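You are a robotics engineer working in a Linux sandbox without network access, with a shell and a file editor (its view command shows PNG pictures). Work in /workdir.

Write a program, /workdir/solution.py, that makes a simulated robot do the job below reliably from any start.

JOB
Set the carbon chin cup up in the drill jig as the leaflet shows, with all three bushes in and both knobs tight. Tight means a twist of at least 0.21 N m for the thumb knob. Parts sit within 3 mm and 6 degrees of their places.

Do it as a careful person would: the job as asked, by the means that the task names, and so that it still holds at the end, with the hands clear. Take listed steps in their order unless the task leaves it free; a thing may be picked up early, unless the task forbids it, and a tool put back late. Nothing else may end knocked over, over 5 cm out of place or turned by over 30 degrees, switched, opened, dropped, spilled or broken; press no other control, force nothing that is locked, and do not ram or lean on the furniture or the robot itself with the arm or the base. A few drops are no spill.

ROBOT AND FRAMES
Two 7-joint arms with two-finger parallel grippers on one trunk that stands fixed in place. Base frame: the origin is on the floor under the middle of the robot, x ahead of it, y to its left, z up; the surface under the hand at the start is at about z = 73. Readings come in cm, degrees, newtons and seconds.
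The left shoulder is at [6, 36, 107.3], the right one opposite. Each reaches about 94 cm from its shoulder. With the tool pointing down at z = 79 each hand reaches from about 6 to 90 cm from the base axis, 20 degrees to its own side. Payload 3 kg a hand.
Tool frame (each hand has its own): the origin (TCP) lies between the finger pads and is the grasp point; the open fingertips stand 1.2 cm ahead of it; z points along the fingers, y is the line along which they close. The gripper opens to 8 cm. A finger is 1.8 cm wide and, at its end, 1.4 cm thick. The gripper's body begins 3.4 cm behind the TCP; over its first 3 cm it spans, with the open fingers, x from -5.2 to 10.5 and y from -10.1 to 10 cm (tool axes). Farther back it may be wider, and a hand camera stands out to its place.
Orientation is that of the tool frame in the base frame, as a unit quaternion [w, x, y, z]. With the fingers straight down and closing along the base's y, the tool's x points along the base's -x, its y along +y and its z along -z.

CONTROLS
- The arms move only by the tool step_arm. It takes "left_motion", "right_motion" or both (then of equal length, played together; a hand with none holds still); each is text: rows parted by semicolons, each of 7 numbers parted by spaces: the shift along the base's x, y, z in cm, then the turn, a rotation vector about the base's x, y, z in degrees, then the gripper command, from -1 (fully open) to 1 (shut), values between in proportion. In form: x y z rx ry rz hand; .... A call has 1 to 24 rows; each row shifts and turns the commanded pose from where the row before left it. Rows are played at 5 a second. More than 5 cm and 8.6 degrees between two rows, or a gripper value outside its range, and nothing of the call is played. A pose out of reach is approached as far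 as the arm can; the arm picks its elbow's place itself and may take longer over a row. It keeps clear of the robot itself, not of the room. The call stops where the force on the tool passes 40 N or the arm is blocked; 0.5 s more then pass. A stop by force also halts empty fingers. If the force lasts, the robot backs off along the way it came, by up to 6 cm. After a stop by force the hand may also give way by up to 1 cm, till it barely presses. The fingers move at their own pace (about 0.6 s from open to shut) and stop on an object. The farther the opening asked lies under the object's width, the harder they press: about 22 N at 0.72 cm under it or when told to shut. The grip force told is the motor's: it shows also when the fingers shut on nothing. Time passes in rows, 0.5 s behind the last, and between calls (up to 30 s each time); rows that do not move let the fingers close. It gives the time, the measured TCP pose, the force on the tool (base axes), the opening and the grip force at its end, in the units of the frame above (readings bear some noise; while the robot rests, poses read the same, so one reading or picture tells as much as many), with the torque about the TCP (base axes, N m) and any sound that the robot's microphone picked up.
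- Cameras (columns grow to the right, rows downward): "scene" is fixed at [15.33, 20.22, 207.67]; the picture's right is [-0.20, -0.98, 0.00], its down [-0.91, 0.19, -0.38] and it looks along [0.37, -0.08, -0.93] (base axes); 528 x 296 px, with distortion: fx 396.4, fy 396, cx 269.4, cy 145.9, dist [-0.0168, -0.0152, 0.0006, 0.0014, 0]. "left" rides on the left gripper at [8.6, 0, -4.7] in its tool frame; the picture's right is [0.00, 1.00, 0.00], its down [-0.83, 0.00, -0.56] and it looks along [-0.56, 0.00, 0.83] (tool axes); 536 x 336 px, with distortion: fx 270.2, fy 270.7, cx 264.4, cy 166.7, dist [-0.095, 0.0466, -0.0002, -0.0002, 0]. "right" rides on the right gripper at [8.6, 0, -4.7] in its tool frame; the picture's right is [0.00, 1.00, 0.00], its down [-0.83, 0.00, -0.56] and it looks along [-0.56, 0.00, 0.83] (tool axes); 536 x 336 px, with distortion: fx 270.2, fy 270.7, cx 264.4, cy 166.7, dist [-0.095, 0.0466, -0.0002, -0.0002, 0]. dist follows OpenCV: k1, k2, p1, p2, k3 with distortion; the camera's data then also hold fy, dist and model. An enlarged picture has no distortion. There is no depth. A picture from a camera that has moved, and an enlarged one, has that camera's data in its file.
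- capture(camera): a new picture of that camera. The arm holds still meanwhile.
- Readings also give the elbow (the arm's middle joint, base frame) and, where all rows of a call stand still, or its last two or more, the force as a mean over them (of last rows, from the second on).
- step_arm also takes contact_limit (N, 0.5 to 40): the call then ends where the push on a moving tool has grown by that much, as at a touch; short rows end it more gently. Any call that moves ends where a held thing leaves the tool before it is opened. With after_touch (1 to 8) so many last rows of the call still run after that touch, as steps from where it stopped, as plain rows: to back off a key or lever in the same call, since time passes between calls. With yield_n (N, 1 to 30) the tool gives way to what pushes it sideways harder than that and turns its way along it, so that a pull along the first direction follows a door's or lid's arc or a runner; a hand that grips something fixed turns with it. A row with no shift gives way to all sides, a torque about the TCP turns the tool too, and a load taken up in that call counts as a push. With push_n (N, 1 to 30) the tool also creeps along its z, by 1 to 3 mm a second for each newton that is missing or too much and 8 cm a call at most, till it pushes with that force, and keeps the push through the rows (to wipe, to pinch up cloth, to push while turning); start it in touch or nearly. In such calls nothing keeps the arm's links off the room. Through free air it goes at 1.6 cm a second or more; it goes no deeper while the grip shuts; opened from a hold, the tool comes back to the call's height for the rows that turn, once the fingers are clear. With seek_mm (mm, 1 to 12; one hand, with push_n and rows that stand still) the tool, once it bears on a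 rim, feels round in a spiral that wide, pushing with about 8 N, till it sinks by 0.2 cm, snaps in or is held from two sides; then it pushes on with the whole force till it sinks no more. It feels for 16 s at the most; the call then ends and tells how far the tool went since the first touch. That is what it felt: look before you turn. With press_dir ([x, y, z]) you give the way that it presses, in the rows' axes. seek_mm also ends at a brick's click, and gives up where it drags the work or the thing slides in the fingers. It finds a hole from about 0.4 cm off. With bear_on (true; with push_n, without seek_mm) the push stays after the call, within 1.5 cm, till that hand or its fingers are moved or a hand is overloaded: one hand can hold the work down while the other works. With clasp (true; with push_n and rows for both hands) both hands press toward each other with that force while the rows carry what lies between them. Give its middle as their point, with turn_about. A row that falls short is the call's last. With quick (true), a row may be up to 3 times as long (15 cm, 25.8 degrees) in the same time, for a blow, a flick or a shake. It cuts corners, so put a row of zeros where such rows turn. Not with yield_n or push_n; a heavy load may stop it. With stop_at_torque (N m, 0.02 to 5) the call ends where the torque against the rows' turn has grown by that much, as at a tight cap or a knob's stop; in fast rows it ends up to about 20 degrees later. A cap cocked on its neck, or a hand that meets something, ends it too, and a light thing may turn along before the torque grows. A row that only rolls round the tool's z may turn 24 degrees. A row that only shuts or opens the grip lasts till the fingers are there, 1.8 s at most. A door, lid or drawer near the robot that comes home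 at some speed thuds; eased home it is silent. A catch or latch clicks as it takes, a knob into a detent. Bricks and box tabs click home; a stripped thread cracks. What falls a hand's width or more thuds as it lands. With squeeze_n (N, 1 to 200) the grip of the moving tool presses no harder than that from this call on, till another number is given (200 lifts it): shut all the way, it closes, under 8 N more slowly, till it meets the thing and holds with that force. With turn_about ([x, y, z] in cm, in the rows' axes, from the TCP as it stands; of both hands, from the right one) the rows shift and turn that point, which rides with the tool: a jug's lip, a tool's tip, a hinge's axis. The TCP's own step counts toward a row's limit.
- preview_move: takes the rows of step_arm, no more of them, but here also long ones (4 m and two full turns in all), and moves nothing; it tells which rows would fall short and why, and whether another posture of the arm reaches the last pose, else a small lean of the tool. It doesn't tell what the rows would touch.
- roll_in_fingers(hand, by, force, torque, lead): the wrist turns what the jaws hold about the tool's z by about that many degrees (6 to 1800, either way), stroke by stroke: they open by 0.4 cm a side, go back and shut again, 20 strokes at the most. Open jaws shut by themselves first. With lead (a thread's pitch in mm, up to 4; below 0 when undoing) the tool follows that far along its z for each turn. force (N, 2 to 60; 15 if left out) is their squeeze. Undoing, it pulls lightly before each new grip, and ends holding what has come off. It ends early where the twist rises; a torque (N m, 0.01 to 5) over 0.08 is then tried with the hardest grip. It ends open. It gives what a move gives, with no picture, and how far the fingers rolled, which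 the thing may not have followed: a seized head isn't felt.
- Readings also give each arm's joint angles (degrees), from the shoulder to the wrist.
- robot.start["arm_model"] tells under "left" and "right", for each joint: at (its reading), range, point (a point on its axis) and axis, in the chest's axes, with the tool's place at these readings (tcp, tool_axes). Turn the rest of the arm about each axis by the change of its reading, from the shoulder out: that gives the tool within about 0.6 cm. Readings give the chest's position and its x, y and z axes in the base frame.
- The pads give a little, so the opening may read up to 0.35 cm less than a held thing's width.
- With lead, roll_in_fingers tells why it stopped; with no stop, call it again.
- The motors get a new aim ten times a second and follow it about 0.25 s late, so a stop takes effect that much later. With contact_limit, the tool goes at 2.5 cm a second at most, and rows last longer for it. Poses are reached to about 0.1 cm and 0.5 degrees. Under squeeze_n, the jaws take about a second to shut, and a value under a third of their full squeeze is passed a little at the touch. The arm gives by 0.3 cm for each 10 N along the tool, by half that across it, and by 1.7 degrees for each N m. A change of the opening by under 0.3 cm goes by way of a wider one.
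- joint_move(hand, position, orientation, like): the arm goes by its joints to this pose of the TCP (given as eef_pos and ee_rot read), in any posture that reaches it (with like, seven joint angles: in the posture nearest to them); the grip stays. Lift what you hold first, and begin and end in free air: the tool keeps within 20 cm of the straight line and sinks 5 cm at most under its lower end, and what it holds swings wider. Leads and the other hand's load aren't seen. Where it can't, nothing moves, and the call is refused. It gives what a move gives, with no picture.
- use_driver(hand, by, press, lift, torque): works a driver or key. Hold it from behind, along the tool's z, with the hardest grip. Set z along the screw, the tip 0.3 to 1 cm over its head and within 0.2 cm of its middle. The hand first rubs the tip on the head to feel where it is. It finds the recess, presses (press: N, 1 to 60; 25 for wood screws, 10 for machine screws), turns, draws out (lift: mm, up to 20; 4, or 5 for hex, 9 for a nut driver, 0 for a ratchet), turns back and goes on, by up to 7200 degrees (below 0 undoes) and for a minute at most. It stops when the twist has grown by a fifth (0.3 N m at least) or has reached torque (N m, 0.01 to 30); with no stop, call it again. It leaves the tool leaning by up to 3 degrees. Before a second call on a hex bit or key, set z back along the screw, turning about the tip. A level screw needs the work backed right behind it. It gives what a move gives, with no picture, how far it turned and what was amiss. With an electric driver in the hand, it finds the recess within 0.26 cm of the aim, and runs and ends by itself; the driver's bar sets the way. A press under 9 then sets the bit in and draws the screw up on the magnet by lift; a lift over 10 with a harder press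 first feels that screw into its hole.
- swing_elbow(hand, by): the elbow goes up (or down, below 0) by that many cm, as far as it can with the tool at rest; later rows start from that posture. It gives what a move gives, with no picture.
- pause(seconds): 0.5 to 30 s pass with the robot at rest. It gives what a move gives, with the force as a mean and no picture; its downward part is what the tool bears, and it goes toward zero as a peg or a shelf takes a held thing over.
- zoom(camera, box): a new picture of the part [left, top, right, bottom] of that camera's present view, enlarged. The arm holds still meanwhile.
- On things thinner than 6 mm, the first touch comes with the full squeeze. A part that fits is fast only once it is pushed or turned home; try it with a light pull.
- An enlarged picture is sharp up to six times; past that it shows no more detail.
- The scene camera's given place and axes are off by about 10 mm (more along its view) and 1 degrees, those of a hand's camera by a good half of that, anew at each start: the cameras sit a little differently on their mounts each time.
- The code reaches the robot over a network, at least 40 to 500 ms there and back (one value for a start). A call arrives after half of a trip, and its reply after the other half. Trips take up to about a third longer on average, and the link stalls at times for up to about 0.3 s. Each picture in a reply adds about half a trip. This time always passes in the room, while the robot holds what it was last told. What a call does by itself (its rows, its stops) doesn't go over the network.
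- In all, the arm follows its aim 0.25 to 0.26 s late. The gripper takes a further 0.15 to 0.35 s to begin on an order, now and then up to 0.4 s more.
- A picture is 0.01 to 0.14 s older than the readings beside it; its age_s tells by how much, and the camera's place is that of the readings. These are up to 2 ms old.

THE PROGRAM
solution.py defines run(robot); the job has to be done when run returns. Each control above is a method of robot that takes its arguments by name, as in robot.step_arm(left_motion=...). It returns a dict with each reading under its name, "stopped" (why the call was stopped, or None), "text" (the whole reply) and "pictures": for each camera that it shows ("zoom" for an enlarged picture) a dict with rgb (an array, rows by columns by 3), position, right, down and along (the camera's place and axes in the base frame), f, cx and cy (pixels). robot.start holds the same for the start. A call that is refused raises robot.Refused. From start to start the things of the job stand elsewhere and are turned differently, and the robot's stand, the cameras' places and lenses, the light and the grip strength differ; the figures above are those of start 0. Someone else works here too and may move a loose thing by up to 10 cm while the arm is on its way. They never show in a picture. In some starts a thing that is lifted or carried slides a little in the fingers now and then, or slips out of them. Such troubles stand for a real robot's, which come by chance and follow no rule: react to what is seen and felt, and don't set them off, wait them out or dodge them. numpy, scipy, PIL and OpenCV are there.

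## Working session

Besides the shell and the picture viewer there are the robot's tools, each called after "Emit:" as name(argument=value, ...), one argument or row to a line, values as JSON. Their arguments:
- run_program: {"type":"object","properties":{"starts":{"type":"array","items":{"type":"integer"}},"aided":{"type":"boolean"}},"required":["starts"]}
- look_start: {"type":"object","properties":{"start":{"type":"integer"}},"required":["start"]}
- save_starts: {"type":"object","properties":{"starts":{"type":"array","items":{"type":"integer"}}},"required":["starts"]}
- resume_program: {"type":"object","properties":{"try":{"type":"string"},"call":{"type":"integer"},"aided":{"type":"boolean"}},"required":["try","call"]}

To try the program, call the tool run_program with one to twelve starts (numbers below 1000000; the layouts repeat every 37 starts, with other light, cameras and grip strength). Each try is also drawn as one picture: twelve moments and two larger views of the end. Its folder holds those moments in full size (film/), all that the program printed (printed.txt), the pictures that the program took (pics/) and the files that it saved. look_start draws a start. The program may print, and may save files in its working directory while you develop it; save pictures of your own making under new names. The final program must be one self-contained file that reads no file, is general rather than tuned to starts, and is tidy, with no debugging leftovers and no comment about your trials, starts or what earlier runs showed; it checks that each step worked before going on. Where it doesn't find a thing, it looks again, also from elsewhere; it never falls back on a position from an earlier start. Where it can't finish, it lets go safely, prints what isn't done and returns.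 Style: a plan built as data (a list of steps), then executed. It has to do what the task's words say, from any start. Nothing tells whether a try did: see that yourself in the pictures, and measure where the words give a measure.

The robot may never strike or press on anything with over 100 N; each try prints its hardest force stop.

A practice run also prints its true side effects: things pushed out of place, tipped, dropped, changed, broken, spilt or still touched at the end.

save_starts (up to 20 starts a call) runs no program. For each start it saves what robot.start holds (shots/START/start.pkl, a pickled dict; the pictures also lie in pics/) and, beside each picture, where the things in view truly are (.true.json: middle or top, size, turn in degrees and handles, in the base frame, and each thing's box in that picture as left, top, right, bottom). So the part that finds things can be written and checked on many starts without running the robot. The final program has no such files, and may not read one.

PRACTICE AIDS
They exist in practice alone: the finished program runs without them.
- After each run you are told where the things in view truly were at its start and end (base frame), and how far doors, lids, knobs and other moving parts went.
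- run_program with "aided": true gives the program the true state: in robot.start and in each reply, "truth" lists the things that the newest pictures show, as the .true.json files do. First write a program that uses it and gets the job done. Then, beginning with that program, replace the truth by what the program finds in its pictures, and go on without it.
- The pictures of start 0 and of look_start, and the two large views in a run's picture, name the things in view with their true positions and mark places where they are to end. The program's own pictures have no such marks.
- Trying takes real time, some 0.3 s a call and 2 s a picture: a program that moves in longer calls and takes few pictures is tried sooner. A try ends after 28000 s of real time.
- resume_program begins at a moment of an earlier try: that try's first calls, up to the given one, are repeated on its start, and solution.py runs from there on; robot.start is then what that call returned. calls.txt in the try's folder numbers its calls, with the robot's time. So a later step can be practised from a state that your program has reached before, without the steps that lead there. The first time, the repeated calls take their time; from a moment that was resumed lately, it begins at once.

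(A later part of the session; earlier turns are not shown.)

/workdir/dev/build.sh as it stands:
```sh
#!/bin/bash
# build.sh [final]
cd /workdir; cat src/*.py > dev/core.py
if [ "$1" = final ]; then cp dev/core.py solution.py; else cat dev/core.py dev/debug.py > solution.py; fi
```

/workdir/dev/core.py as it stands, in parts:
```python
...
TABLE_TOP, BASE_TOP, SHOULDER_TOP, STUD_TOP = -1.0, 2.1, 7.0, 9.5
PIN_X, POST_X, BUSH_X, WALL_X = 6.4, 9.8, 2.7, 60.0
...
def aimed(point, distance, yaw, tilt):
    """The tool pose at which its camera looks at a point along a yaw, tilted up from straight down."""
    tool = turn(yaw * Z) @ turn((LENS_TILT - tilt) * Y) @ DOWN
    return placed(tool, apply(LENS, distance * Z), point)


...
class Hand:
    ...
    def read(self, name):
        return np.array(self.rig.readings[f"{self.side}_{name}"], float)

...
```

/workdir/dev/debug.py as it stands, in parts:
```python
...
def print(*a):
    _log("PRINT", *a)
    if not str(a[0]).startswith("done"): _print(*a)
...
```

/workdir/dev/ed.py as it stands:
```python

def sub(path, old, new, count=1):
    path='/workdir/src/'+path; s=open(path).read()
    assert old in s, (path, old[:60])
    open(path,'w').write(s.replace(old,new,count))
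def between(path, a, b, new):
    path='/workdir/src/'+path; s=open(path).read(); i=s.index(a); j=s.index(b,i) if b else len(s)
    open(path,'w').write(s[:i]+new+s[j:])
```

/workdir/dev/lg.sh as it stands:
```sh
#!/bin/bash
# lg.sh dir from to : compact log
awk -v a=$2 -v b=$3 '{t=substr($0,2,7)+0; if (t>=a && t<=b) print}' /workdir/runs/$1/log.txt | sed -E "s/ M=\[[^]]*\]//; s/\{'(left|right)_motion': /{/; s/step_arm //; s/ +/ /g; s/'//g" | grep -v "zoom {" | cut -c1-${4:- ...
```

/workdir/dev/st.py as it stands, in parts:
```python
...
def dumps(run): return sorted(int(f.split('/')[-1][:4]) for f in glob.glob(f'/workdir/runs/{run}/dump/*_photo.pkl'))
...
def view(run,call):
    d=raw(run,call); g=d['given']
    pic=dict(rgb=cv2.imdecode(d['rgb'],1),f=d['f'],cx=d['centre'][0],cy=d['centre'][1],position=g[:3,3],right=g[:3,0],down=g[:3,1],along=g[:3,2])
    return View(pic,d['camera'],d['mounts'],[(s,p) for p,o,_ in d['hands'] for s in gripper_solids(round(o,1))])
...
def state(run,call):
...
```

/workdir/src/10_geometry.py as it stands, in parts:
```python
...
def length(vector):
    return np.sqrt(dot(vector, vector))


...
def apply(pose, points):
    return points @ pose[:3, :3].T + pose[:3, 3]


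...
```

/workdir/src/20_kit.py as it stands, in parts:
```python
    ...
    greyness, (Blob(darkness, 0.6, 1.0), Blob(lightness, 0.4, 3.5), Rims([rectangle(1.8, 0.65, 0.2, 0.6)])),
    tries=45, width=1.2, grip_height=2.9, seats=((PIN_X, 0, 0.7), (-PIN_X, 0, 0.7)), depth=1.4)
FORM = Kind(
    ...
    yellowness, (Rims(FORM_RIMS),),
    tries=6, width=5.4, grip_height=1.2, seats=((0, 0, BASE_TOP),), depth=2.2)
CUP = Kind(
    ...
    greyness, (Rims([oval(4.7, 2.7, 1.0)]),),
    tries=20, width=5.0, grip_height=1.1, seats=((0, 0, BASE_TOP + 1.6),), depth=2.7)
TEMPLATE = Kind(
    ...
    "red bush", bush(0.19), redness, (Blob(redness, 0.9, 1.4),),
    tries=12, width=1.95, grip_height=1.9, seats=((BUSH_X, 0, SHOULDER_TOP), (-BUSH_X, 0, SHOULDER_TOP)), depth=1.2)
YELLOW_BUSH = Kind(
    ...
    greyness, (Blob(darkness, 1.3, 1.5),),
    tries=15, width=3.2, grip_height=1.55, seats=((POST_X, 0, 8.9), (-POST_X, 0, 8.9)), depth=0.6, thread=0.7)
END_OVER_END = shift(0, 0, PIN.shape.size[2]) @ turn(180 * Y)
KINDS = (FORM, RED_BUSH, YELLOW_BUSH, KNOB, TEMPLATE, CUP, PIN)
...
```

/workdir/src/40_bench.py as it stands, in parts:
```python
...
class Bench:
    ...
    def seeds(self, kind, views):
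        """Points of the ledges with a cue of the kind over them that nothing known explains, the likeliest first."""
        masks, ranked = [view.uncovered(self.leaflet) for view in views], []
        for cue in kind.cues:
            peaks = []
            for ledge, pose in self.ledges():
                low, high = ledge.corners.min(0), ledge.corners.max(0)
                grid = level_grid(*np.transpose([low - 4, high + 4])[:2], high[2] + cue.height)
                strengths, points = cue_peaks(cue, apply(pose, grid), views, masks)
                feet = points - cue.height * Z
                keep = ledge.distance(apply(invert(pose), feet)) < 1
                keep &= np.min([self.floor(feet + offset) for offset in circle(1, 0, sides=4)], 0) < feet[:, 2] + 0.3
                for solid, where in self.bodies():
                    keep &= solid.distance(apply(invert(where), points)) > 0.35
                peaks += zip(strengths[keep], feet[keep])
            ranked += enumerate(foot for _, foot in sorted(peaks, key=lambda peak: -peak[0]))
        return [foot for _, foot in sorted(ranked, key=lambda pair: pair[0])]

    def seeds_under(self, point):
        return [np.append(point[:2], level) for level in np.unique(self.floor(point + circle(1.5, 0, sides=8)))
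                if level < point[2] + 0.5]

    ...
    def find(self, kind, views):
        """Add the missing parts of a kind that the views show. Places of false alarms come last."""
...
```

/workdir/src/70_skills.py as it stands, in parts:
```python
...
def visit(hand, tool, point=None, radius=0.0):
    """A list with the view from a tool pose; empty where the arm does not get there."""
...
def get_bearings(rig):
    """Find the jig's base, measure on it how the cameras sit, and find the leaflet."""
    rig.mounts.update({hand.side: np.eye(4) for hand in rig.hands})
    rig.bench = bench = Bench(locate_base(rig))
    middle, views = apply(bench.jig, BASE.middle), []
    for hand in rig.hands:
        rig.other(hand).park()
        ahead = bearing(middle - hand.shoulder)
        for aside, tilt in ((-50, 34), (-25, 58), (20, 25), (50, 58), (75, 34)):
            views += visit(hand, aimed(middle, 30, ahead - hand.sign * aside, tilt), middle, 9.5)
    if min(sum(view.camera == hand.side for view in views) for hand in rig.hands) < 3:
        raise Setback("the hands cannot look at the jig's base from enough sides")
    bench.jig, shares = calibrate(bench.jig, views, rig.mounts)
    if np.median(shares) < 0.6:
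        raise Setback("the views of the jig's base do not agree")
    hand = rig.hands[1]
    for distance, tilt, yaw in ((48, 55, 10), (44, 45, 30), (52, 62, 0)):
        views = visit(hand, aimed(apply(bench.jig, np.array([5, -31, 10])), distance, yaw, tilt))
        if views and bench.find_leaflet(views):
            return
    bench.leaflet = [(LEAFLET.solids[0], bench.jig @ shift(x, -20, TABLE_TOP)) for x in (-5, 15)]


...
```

```bash
cd /workdir; cat > /tmp/e.py <<'E'
from ed import *
sub('40_bench.py','''        return [foot for _, foot in sorted(ranked, key=lambda pair: pair[0])]
''','''        return [seed for _, foot in sorted(ranked, key=lambda pair: pair[0]) for seed in self.seeds_under(foot + Z)]
''')
sub('20_kit.py','tries=45','tries=90')
sub('20_kit.py','tries=6,','tries=9,',2)
sub('20_kit.py','tries=20','tries=27')
sub('20_kit.py','tries=12','tries=18',2)
sub('20_kit.py','tries=15','tries=21')
E
dev/py /tmp/e.py; dev/build.sh; cat > dev/t_survey.py <<'E'
from st import *
import re
for run in sys.argv[1:]:
    L=open(f'/workdir/runs/{run}/log.txt').read().split('\n')
    a=[int(l[10:14]) for l in L if '> survey' in l][0]; b=[int(l[10:14]) for l in L if ' found <' in l][0]
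    C=[c for c in dumps(run) if a<c<=b]; V=[view(run,c) for c in C]; rig=state(run,C[-1]); bench=rig.bench; bench.parts=[]
    t=time.process_time()
    for k in KINDS: bench.find(k,V)
    out=[]
    for tr in rig.truth:
        k=TN.get(tr['name'])
        if k:
            p=min([p for p in bench.parts if p.kind is k],key=lambda p:length(p.middle-tr['centre']),default=None)
            e=length(p.middle-tr['centre']) if p else 99
            out.append(f"{k.name[:3]} {p.score:.2f}" if e<.6 else f"MISS {k.name} {tr['centre']}")
    print(run,len(V),'%.0fs'%(time.process_time()-t),out)
E
dev/py dev/t_survey.py 016_start6 016_start17 016_start2 016_start11 016_start15 016_start18
```

```text
016_start6 10 66s ['dow 0.66', 'dow 0.60', 'gre 0.75', 'chi 0.63', 'dri 0.79', 'red 0.69', 'yel 0.66', 'red 0.67', 'thu 0.72', 'thu 0.71']
016_start17 9 58s ['dow 0.56', 'dow 0.66', 'gre 0.79', 'chi 0.71', 'dri 0.90', 'red 0.66', 'yel 0.61', 'red 0.71', 'thu 0.69', 'thu 0.61']
016_start2 10 40s ['dow 0.58', 'dow 0.52', 'gre 0.82', 'chi 0.65', 'dri 0.80', 'red 0.59', 'yel 0.68', 'red 0.65', 'thu 0.74', 'thu 0.64']
016_start11 10 52s ['dow 0.63', 'dow 0.59', 'gre 0.79', 'chi 0.60', 'dri 0.77', 'red 0.70', 'yel 0.63', 'red 0.68', 'thu 0.75', 'thu 0.52']
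016_start15 10 64s ['dow 0.62', 'dow 0.64', 'gre 0.79', 'chi 0.58', 'dri 0.81', 'red 0.60', 'yel 0.46', 'red 0.68', 'thu 0.71', 'thu 0.68']
016_start18 8 53s ['dow 0.62', 'dow 0.61', 'gre 0.76', 'chi 0.57', 'dri 0.73', 'red 0.72', 'yel 0.63', 'red 0.69', 'thu 0.73', 'thu 0.60']
```

```bash
cd /workdir; cat > /tmp/e.py <<'E'
from ed import *
sub('70_skills.py','''middle, 9.5)
    if min(sum(view.camera == hand.side for view in views) for hand in rig.hands) < 3:''','''middle, 9.5)
        post = apply(bench.jig, np.array([hand.sign * (POST_X - 1.5), 0, BASE_TOP + 2]))
        for aside in (70, 10, -50):
            views += visit(hand, aimed(post, 17, ahead - hand.sign * aside, 34), post, 4.5)
    if min(sum(view.camera == hand.side for view in views) for hand in rig.hands) < 4:''')
E
dev/py /tmp/e.py; dev/build.sh
```

```text
(no output)
```

Emit:
run_program(
  starts=[2,15],
  aided=true,
)

```text
start 2: the program ran to its end; ended at 1324 s after 542 calls; force stops 0; side effects: none; picture: runs/017_start2/film.png
truly, at the start (base frame, cm): dowel pin middle [50.6, 35.5, 75.8], turned 100.0 degrees; dowel pin middle [52.2, 17.6, 75.8], turned 154.0 degrees; green form middle [68.3, 48.1, 76.1], turned 2.0 degrees; carbon chin cup middle [71.2, 38.6, 75.5], turned 180.0 degrees; drill template middle [68.1, -15.5, 74.6], turned -86.0 degrees; red drill bush middle [55.3, -32.7, 73.9], turned -163.0 degrees; yellow drill bush middle [72.3, 8.3, 75.2], turned -117.0 degrees; red drill bush middle [48.2, -25.0, 75.2], turned 120.0 degrees; thumb knob middle [43.6, 14.5, 74.2], turned 146.0 degrees; thumb knob middle [75.1, -18.6, 75.1], turned -85.0 degrees; drill jig base middle [59.3, 12.0, 78.7], turned -90.0 degrees; drill jig kit board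 middle [60.8, 12.0, 74.2], turned -90.0 degrees
truly, at the end (base frame, cm): dowel pin middle [59.3, 5.6, 76.5], turned 145.0 degrees; dowel pin middle [59.3, 18.4, 76.5], turned 110.0 degrees; green form middle [59.3, 12.0, 78.2], turned -90.0 degrees; carbon chin cup middle [59.2, 12.1, 79.2], turned 92.0 degrees; drill template middle [59.2, 12.0, 81.6], turned -90.0 degrees; red drill bush middle [59.2, 9.3, 82.2], turned -114.0 degrees; yellow drill bush middle [59.3, 12.0, 82.2], turned -147.0 degrees; red drill bush middle [59.2, 14.7, 82.2], turned 90.0 degrees; thumb knob middle [59.2, 21.8, 83.3], turned 155.0 degrees; thumb knob middle [59.3, 2.2, 83.3], turned -96.0 degrees; drill jig base middle [59.3, 12.0, 78.7], turned -90.0 degrees; drill jig kit board middle [60.8, 12.0, 74.2], turned -90.0 degrees; drill jig leaflet middle [90.4, 22.3, 86.3], turned -87.0 degrees
chin cup on the form: the chin cup has moved
chin cup on the form: the chin cup is not where it was seen
the knob took a twist of 0.36 N m
the knob took a twist of 0.35 N m
t=1322 calls=541 cpu=188

start 15: the program ran to its end; ended at 1360 s after 611 calls; force stops 0; side effects: none; picture: runs/017_start15/film.png
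truly, at the start (base frame, cm): dowel pin middle [48.3, 22.9, 74.8], turned -35.0 degrees; dowel pin middle [46.6, 5.0, 74.8], turned 144.0 degrees; green form middle [58.1, 39.6, 76.1], turned 27.0 degrees; carbon chin cup middle [64.6, 27.6, 75.5], turned -95.0 degrees; drill template middle [76.3, -22.5, 74.6], turned -90.0 degrees; red drill bush middle [82.6, -22.4, 74.2], turned 135.0 degrees; yellow drill bush middle [56.2, -41.2, 74.3], turned -107.0 degrees; red drill bush middle [74.1, 3.2, 75.2], turned -89.0 degrees; thumb knob middle [51.0, 12.4, 75.1], turned -157.0 degrees; thumb knob middle [48.1, -9.8, 74.1], turned -135.0 degrees; drill jig base middle [64.3, 2.0, 78.7], turned -90.0 degrees; drill jig kit board middle [65.8, 2.0, 74.2], turned -90.0 degrees
truly, at the end (base frame, cm): dowel pin middle [64.2, -4.4, 76.5], turned 23.0 degrees; dowel pin middle [64.2, 8.4, 76.5], turned 129.0 degrees; green form middle [64.2, 2.0, 78.2], turned -90.0 degrees; carbon chin cup middle [64.2, 2.0, 79.2], turned -90.0 degrees; drill template middle [64.2, 2.0, 81.6], turned -90.0 degrees; red drill bush middle [64.2, -0.6, 82.2], turned -159.0 degrees; yellow drill bush middle [64.3, 2.0, 82.2], turned -64.0 degrees; red drill bush middle [64.3, 4.7, 82.2], turned -4.0 degrees; thumb knob middle [64.3, 11.8, 83.3], turned 154.0 degrees; thumb knob middle [64.2, -7.8, 83.3], turned 92.0 degrees; drill jig base middle [64.2, 2.0, 78.7], turned -90.0 degrees; drill jig kit board middle [65.8, 2.0, 74.2], turned -90.0 degrees; drill jig leaflet middle [93.5, 2.9, 86.3], turned -91.0 degrees
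yellow bush into the template: the yellow bush does not go in
yellow bush into the template: step_arm was refused: row 1 steps farther than a row can; nothing moved
the knob took a twist of 0.34 N m
the knob took a twist of 0.34 N m
t=1357 calls=609 cpu=235
```

```bash
cd /workdir; grep -n "PRINT" runs/017_start2/log.txt runs/017_start15/log.txt | cut -c1-190
```

```text
runs/017_start2/log.txt:65:[   88.1 #  55] PRINT done: jig found
runs/017_start2/log.txt:170:[  207.7 # 115] PRINT done: left dowel pin into the base
runs/017_start2/log.txt:225:[  261.9 # 144] PRINT done: right dowel pin into the base
runs/017_start2/log.txt:281:[  319.4 # 174] PRINT done: form over the pins
runs/017_start2/log.txt:304:[  339.2 # 184] PRINT chin cup on the form: the chin cup has moved
runs/017_start2/log.txt:337:[  360.9 # 199] PRINT chin cup on the form: the chin cup is not where it was seen
runs/017_start2/log.txt:391:[  416.6 # 227] PRINT done: chin cup on the form
runs/017_start2/log.txt:448:[  471.3 # 257] PRINT done: template on the posts
runs/017_start2/log.txt:505:[  529.5 # 287] PRINT done: left red bush into the template
runs/017_start2/log.txt:562:[  583.4 # 317] PRINT done: yellow bush into the template
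runs/017_start2/log.txt:672:[  707.0 # 377] PRINT done: right red bush into the template
runs/017_start2/log.txt:729:[  764.5 # 407] PRINT done: left knob on its stud
runs/017_start2/log.txt:762:[  963.7 # 423] PRINT done: left knob run down
runs/017_start2/log.txt:801:[ 1006.9 # 456]   PRINT the knob took a twist of 0.36 N m
runs/017_start2/log.txt:802:[ 1006.9 # 456] PRINT done: left knob tight
runs/017_start2/log.txt:857:[ 1056.5 # 485] PRINT done: right knob on its stud
runs/017_start2/log.txt:892:[ 1267.6 # 502] PRINT done: right knob run down
runs/017_start2/log.txt:928:[ 1309.9 # 532]   PRINT the knob took a twist of 0.35 N m
runs/017_start2/log.txt:929:[ 1309.9 # 532] PRINT done: right knob tight
runs/017_start2/log.txt:946:[ 1321.7 # 541] PRINT done: whole jig checked
runs/017_start15/log.txt:65:[   78.6 #  55] PRINT done: jig found
runs/017_start15/log.txt:169:[  182.7 # 115] PRINT done: left dowel pin into the base
runs/017_start15/log.txt:226:[  238.2 # 145] PRINT done: right dowel pin into the base
runs/017_start15/log.txt:282:[  292.2 # 175] PRINT done: form over the pins
runs/017_start15/log.txt:337:[  340.0 # 204] PRINT done: chin cup on the form
runs/017_start15/log.txt:394:[  392.3 # 234] PRINT done: template on the posts
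runs/017_start15/log.txt:449:[  447.0 # 263] PRINT done: left red bush into the template
runs/017_start15/log.txt:594:[  582.3 # 339] PRINT yellow bush into the template: the yellow bush does not go in
runs/017_start15/log.txt:628:[  610.3 # 354] PRINT yellow bush into the template: step_arm was refused: row 1 steps farther than a row can; nothing moved
runs/017_start15/log.txt:730:[  716.0 # 414] PRINT done: yellow bush into the template
runs/017_start15/log.txt:785:[  766.6 # 443] PRINT done: right red bush into the template
runs/017_start15/log.txt:842:[  818.1 # 473] PRINT done: left knob on its stud
runs/017_start15/log.txt:875:[ 1020.1 # 489] PRINT done: left knob run down
runs/017_start15/log.txt:913:[ 1057.3 # 521]   PRINT the knob took a twist of 0.34 N m
runs/017_start15/log.txt:914:[ 1057.3 # 521] PRINT done: left knob tight
runs/017_start15/log.txt:967:[ 1098.9 # 549] PRINT done: right knob on its stud
runs/017_start15/log.txt:1002:[ 1304.0 # 566] PRINT done: right knob run down
runs/017_start15/log.txt:1041:[ 1341.0 # 599]   PRINT the knob took a twist of 0.34 N m
runs/017_start15/log.txt:1042:[ 1341.0 # 599] PRINT done: right knob tight
runs/017_start15/log.txt:1061:[ 1357.0 # 609] PRINT done: whole jig checked
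```

View /workdir/runs/017_start2/film.png

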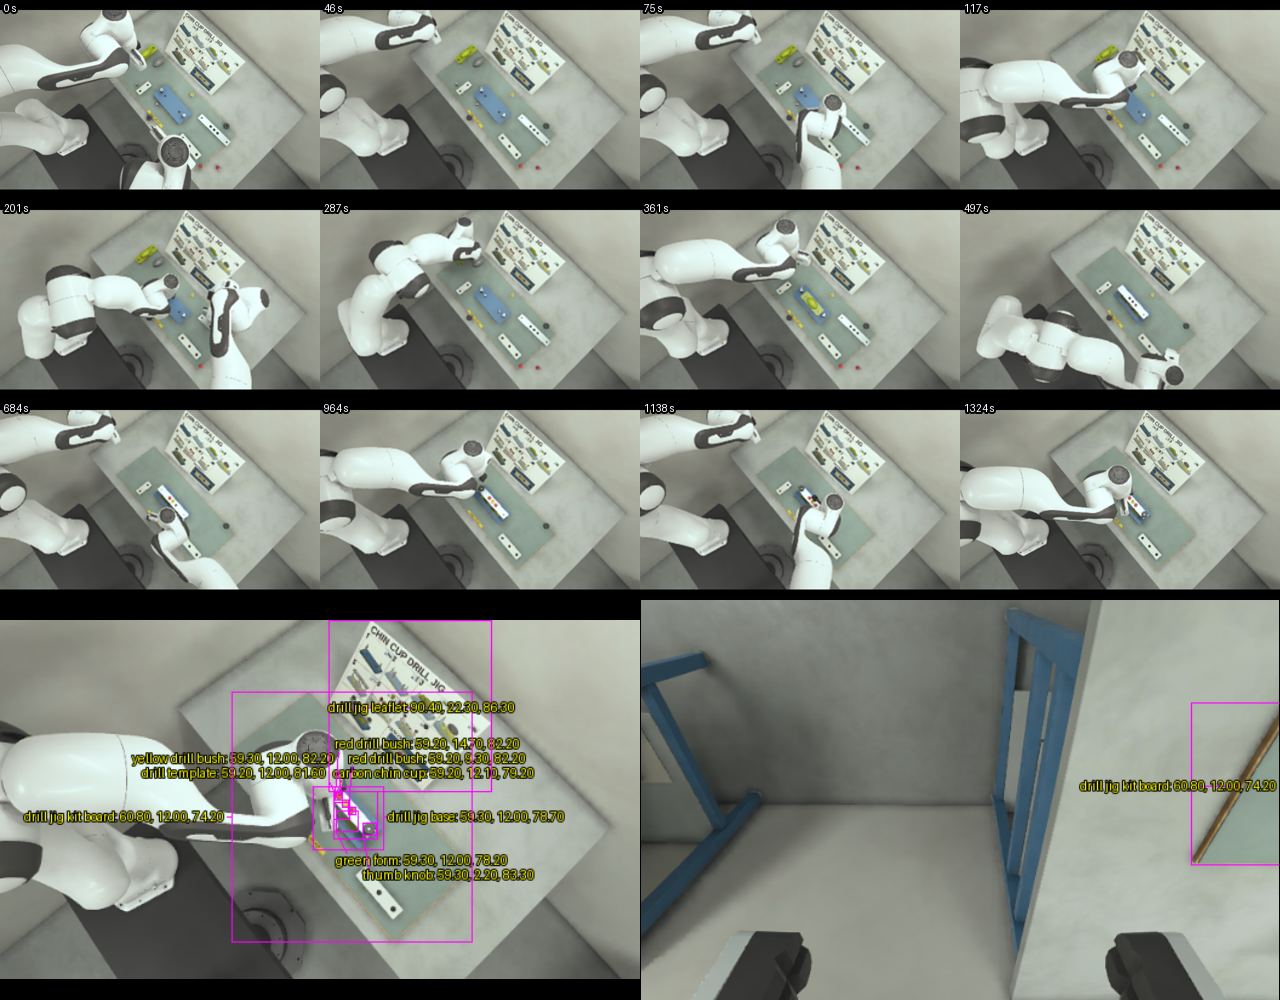

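```bash
cd /workdir; dev/lg.sh 017_start2 1309 1400 240; echo; dev/lg.sh 017_start2 319 362 230 | grep -v "travel"
```

```text
[ 1309.9 # 532] . {1} T([59.45 2.12 90.85] yaw=-97 lean=[-0. 0.]) w=7.97 g=0 F=[ 0.3 -0.3 0.8] q=[ 7 29 27 108 -17 48 -54] 
[ 1309.9 # 532] PRINT the knob took a twist of 0.35 N m
[ 1309.9 # 532] PRINT done: right knob tight
[ 1309.9 # 532] > review
[ 1309.9 # 533] > travel left T([59.32 18.53 98.17] yaw=-90 lean=[-2. -0.])
[ 1313.2 # 534] . {10} T([59.23 18.4 97.95] yaw=-90 lean=[-2. -0.]) w=7.97 g=0 F=[-1.2 0.4 -0.4] q=[ -8 9 26 123 -3 48 -70] 
[ 1313.2 # 536] > travel left T([64.98 15.26 98.17] yaw=-150 lean=[-1. 2.])
[ 1316.7 # 537] . {10} T([64.98 15.44 98.18] yaw=-150 lean=[-1. 1.]) w=7.97 g=0 F=[0.1 1.3 0.1] q=[ -10 22 31 107 -12 56 -123] 
[ 1316.7 # 539] > travel left T([53.65 15.26 98.17] yaw=-30 lean=[-1. -2.])
[ 1321.7 # 540] . {18} T([53.7 15.39 98.23] yaw=-30 lean=[-1. -2.]) w=7.97 g=0 F=[-0.3 0.2 0.5] q=[ 0 1 23 132 -1 45 -6] 
[ 1321.7 # 541] sits True <drill template mid=[59.22 11.99 81.59] tilt=0 yaw=90 sc=0.85 err=[ 0.02 -0.01 -0.01] ttilt=0 tyaw=-90.0> miss=0.09 0.1
[ 1321.7 # 541] sits True <red bush mid=[59.23 14.7 82.21] tilt=0 yaw=-90 sc=0.82 err=[0.03 0. 0.01] ttilt=0 tyaw=90.0> miss=0.09 0.1
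[ 1321.7 # 541] sits True <red bush mid=[59.2 9.33 82.22] tilt=0 yaw=105 sc=0.83 err=[0. 0.03 0.02] ttilt=0 tyaw=-114.0> miss=0.12 0.1
[ 1321.7 # 541] sits True <yellow bush mid=[59.24 12.01 82.24] tilt=1 yaw=-75 sc=0.78 err=[-0.06 0.01 0.04] ttilt=0 tyaw=-147.0> miss=0.08 0.8
[ 1321.7 # 541] sits True <thumb knob mid=[59.24 21.78 83.3 ] tilt=0 yaw=-8 sc=0.74 err=[ 0.04 -0.02 0. ] ttilt=0 tyaw=155.0> miss=0.68 0.1
[ 1321.7 # 541] sits True <thumb knob mid=[59.25 2.21 83.3 ] tilt=0 yaw=103 sc=0.73 err=[-0.05 0.01 -0. ] ttilt=0 tyaw=-96.0> miss=0.68 0.4
[ 1321.7 # 541] PRINT done: whole jig checked
[ 1321.7 # 541] > travel left T([ 54. 57.99 100. ] yaw=0 lean=[ 0. -0.])
[ 1321.7 # 541] ! travel: was refused: row 1 steps farther than a row can; nothing moved
[ 1321.7 # 541] END cpu 187.844696375

[ 319.4 # 172] . {1} T([59.27 11.96 84.42] yaw=-91 lean=[ 5. -0.]) w=7.95 g=0 F=[-0.3 0.6 0.1] q=[ 29 26 -4 118 -4 38 -62] 
[ 319.4 # 174] pic 12 put
[ 319.4 # 174] < put_down <green form mid=[59.31 12.02 78.29] tilt=0 yaw=-90 sc=0.86 err=[0.01 0.02 0.09] ttilt=0 tyaw=-90.0> cpu=3.6
[ 319.4 # 174] sits True <green form mid=[59.31 12.02 78.29] tilt=0 yaw=-90 sc=0.86 err=[0.01 0.02 0.09] ttilt=0 tyaw=-90.0> miss=0.08 0.2
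[ 319.4 # 174] PRINT done: form over the pins
[ 319.4 # 174] > seat chin cup P([59.32 11.99 77.68] yaw=90.0 tilt=0)
[ 319.4 # 174] > loose_part chin cup P([59.32 11.99 77.68] yaw=90.0 tilt=0)
[ 319.4 # 174] < loose_part <chin cup mid=[71.21 38.57 75.41] tilt=1 yaw=-1 sc=0.64 err=[ 0.01 -0.03 -0.09] ttilt=0 tyaw=180.0> cpu=0.0
[ 319.4 # 174] > inspect <chin cup mid=[71.21 38.57 75.41] tilt=1 yaw=-1 sc=0.64 err=[ 0.01 -0.03 -0.09] ttilt=0 tyaw=180.0> [left, right]
[ 325.6 # 175] . {18} T([ 54.18 -58.13 99.93] yaw=-0 lean=[-0. -0.]) w=8.00 g=0 F=[ 0.1 0.4 -0.2] q=[-10 2 -15 128 0 50 -25] 
[ 329.9 # 177] . {15} T([67.12 40.83 89.5 ] yaw=-30 lean=[-1. -1.]) w=7.95 g=0 F=[-0.4 0.4 -0.6] q=[ 13 25 -18 114 12 42 -43] 
[ 333.4 # 180] . {10} T([71.3 43.26 89.35] yaw=-90 lean=[-1. -0.]) w=7.95 g=0 F=[-0.4 -0.5 0.1] q=[ -1 31 -6 102 6 47 -100] 
[ 333.4 # 181] < search [<chin cup mid=[71.24 38.58 75.43] tilt=1 yaw=-1 sc=0.61 err=[ 0.04 -0.02 -0.07] ttilt=0 tyaw=180.0>] cpu=0.5
[ 333.4 # 181] pic 13 inspect
[ 333.4 # 181] < inspect <chin cup mid=[71.24 38.58 75.43] tilt=1 yaw=-1 sc=0.61 err=[ 0.04 -0.02 -0.07] ttilt=0 tyaw=180.0> cpu=1.3
[ 333.4 # 181] sits False <chin cup mid=[71.24 38.58 75.43] tilt=1 yaw=-1 sc=0.61 err=[ 0.04 -0.02 -0.07] ttilt=0 tyaw=180.0> miss=29.39 89.4
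[ 333.4 # 182] > pick_up <chin cup mid=[71.24 38.58 75.43] tilt=1 yaw=-1 sc=0.61 err=[ 0.04 -0.02 -0.07] ttilt=0 tyaw=180.0> <move left cost=0.73 pick=T([71.24 38.58 75.83] yaw=-1 lean=[1. 0.]) place=T([59.32 11.99 79.58] yaw=-90 
[ 339.2 # 183] . {19} T([71.16 38.39 81.79] yaw=-1 lean=[1. 0.]) w=7.95 g=0 F=[ 0.6 -0.1 -0.8] q=[ 17 40 -21 102 19 41 -14] 
[ 339.2 # 184] ! pick_up: the chin cup has moved
[ 339.2 # 184] ! seat: the chin cup has moved
[ 339.2 # 184] PRINT chin cup on the form: the chin cup has moved
[ 339.2 # 184] > recover
[ 339.2 # 184] > seat chin cup P([59.32 11.99 77.68] yaw=90.0 tilt=0)
[ 339.2 # 184] > loose_part chin cup P([59.32 11.99 77.68] yaw=90.0 tilt=0)
[ 339.2 # 184] < loose_part <chin cup mid=[71.24 38.58 75.43] tilt=1 yaw=-1 sc=0.61 err=[ 0.64 -6.92 -0.07] ttilt=0 tyaw=178.0> cpu=0.0
[ 339.2 # 184] > inspect <chin cup mid=[71.24 38.58 75.43] tilt=1 yaw=-1 sc=0.61 err=[ 0.64 -6.92 -0.07] ttilt=0 tyaw=178.0> [left, right]
[ 343.2 # 186] . {11} T([67.31 41.05 89.53] yaw=-30 lean=[-1. -1.]) w=7.95 g=0 F=[ 0.5 -0.6 0. ] q=[ 12 25 -18 114 13 42 -43] 
[ 346.8 # 189] . {10} T([71.3 43.35 89.34] yaw=-90 lean=[-2. -0.]) w=7.95 g=0 F=[-0.6 -0.7 0.1] q=[ 1 31 -8 102 8 48 -102] 
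[ 346.8 # 190] < search [] cpu=0.5
[ 346.8 # 190] > look_around [71.24 38.58 75.43]
[ 352.1 # 192] . {15} T([61.95 43.92 97.78] yaw=-30 lean=[-1. -2.]) w=7.95 g=0 F=[0.5 0.5 0.5] q=[ 8 9 -16 123 5 48 -42] 
[ 355.6 # 195] . {10} T([71.4 49.23 97.67] yaw=-90 lean=[-2. 0.]) w=7.95 g=0 F=[ 0.3 0. -0.6] q=[ -3 26 -11 96 7 58 -106] 
[ 360.9 # 198] . {18} T([61.92 33.32 97.67] yaw=30 lean=[ 1. -1.]) w=7.95 g=0 F=[-0.1 0.2 0.5] q=[ 23 8 -20 124 2 47 32] 
[ 360.9 # 199] < search [<chin cup mid=[70.82 45.97 75.54] tilt=9 yaw=170 sc=0.46 err=[0.22 0.47 0.04] ttilt=0 tyaw=178.0>, <chin cup mid=[59.29 11.51 78.75] tilt=5 yaw=86 sc=0.40 err=[-11.31 -33.99 3.25] ttilt=0 tyaw=178.0>] cpu=
[ 360.9 # 199] found <red bush mid=[ 48.17 -25.04 75.21] tilt=0 yaw=-0 sc=0.72 err=[-0.03 -0.04 0.01] ttilt=0 tyaw=120.0>
[ 360.9 # 199] found <red bush mid=[ 55.23 -32.81 73.89] tilt=88 yaw=102 sc=0.64 err=[-0.07 -0.11 -0.01] ttilt=90 tyaw=-163.0>
[ 360.9 # 199] found <yellow bush mid=[72.33 8.24 75.18] tilt=0 yaw=0 sc=0.65 err=[ 0.03 -0.06 -0.02] ttilt=0 tyaw=-117.0>
[ 360.9 # 199] found <thumb knob mid=[43.59 14.5 74.14] tilt=5 yaw=18 sc=0.75 err=[-0.01 -0. -0.06] ttilt=6 tyaw=146.0>
[ 360.9 # 199] found <thumb knob mid=[ 75.14 -18.66 75.06] tilt=0 yaw=5 sc=0.69 err=[ 0.04 -0.06 -0.04] ttilt=0 tyaw=-85.0>
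[ 360.9 # 199] found <drill template mid=[ 68.12 -15.57 74.56] tilt=0 yaw=94 sc=0.83 err=[ 0.02 -0.07 -0.04] ttilt=0 tyaw=-86.0>
[ 360.9 # 199] found <chin cup mid=[70.82 45.97 75.54] tilt=9 yaw=170 sc=0.46 err=[0.22 0.47 0.04] ttilt=0 tyaw=178.0>
[ 360.9 # 199] ! inspect: the chin cup is not where it was seen
[ 360.9 # 199] ! seat: the chin cup is not where it was seen
[ 360.9 # 199] PRINT chin cup on the form: the chin cup is not where it was seen
[ 360.9 # 199] > recover
[ 360.9 # 199] > seat chin cup P([59.32 11.99 77.68] yaw=90.0 tilt=0)
[ 360.9 # 199] > loose_part chin cup P([59.32 11.99 77.68] yaw=90.0 tilt=0)
[ 360.9 # 199] < loose_part <chin cup mid=[70.82 45.97 75.54] tilt=9 yaw=170 sc=0.46 err=[0.22 0.47 0.04] ttilt=0 tyaw=178.0> cpu=0.0
[ 360.9 # 199] > inspect <chin cup mid=[70.82 45.97 75.54] tilt=9 yaw=170 sc=0.46 err=[0.22 0.47 0.04] ttilt=0 tyaw=178.0> [left, right]
```

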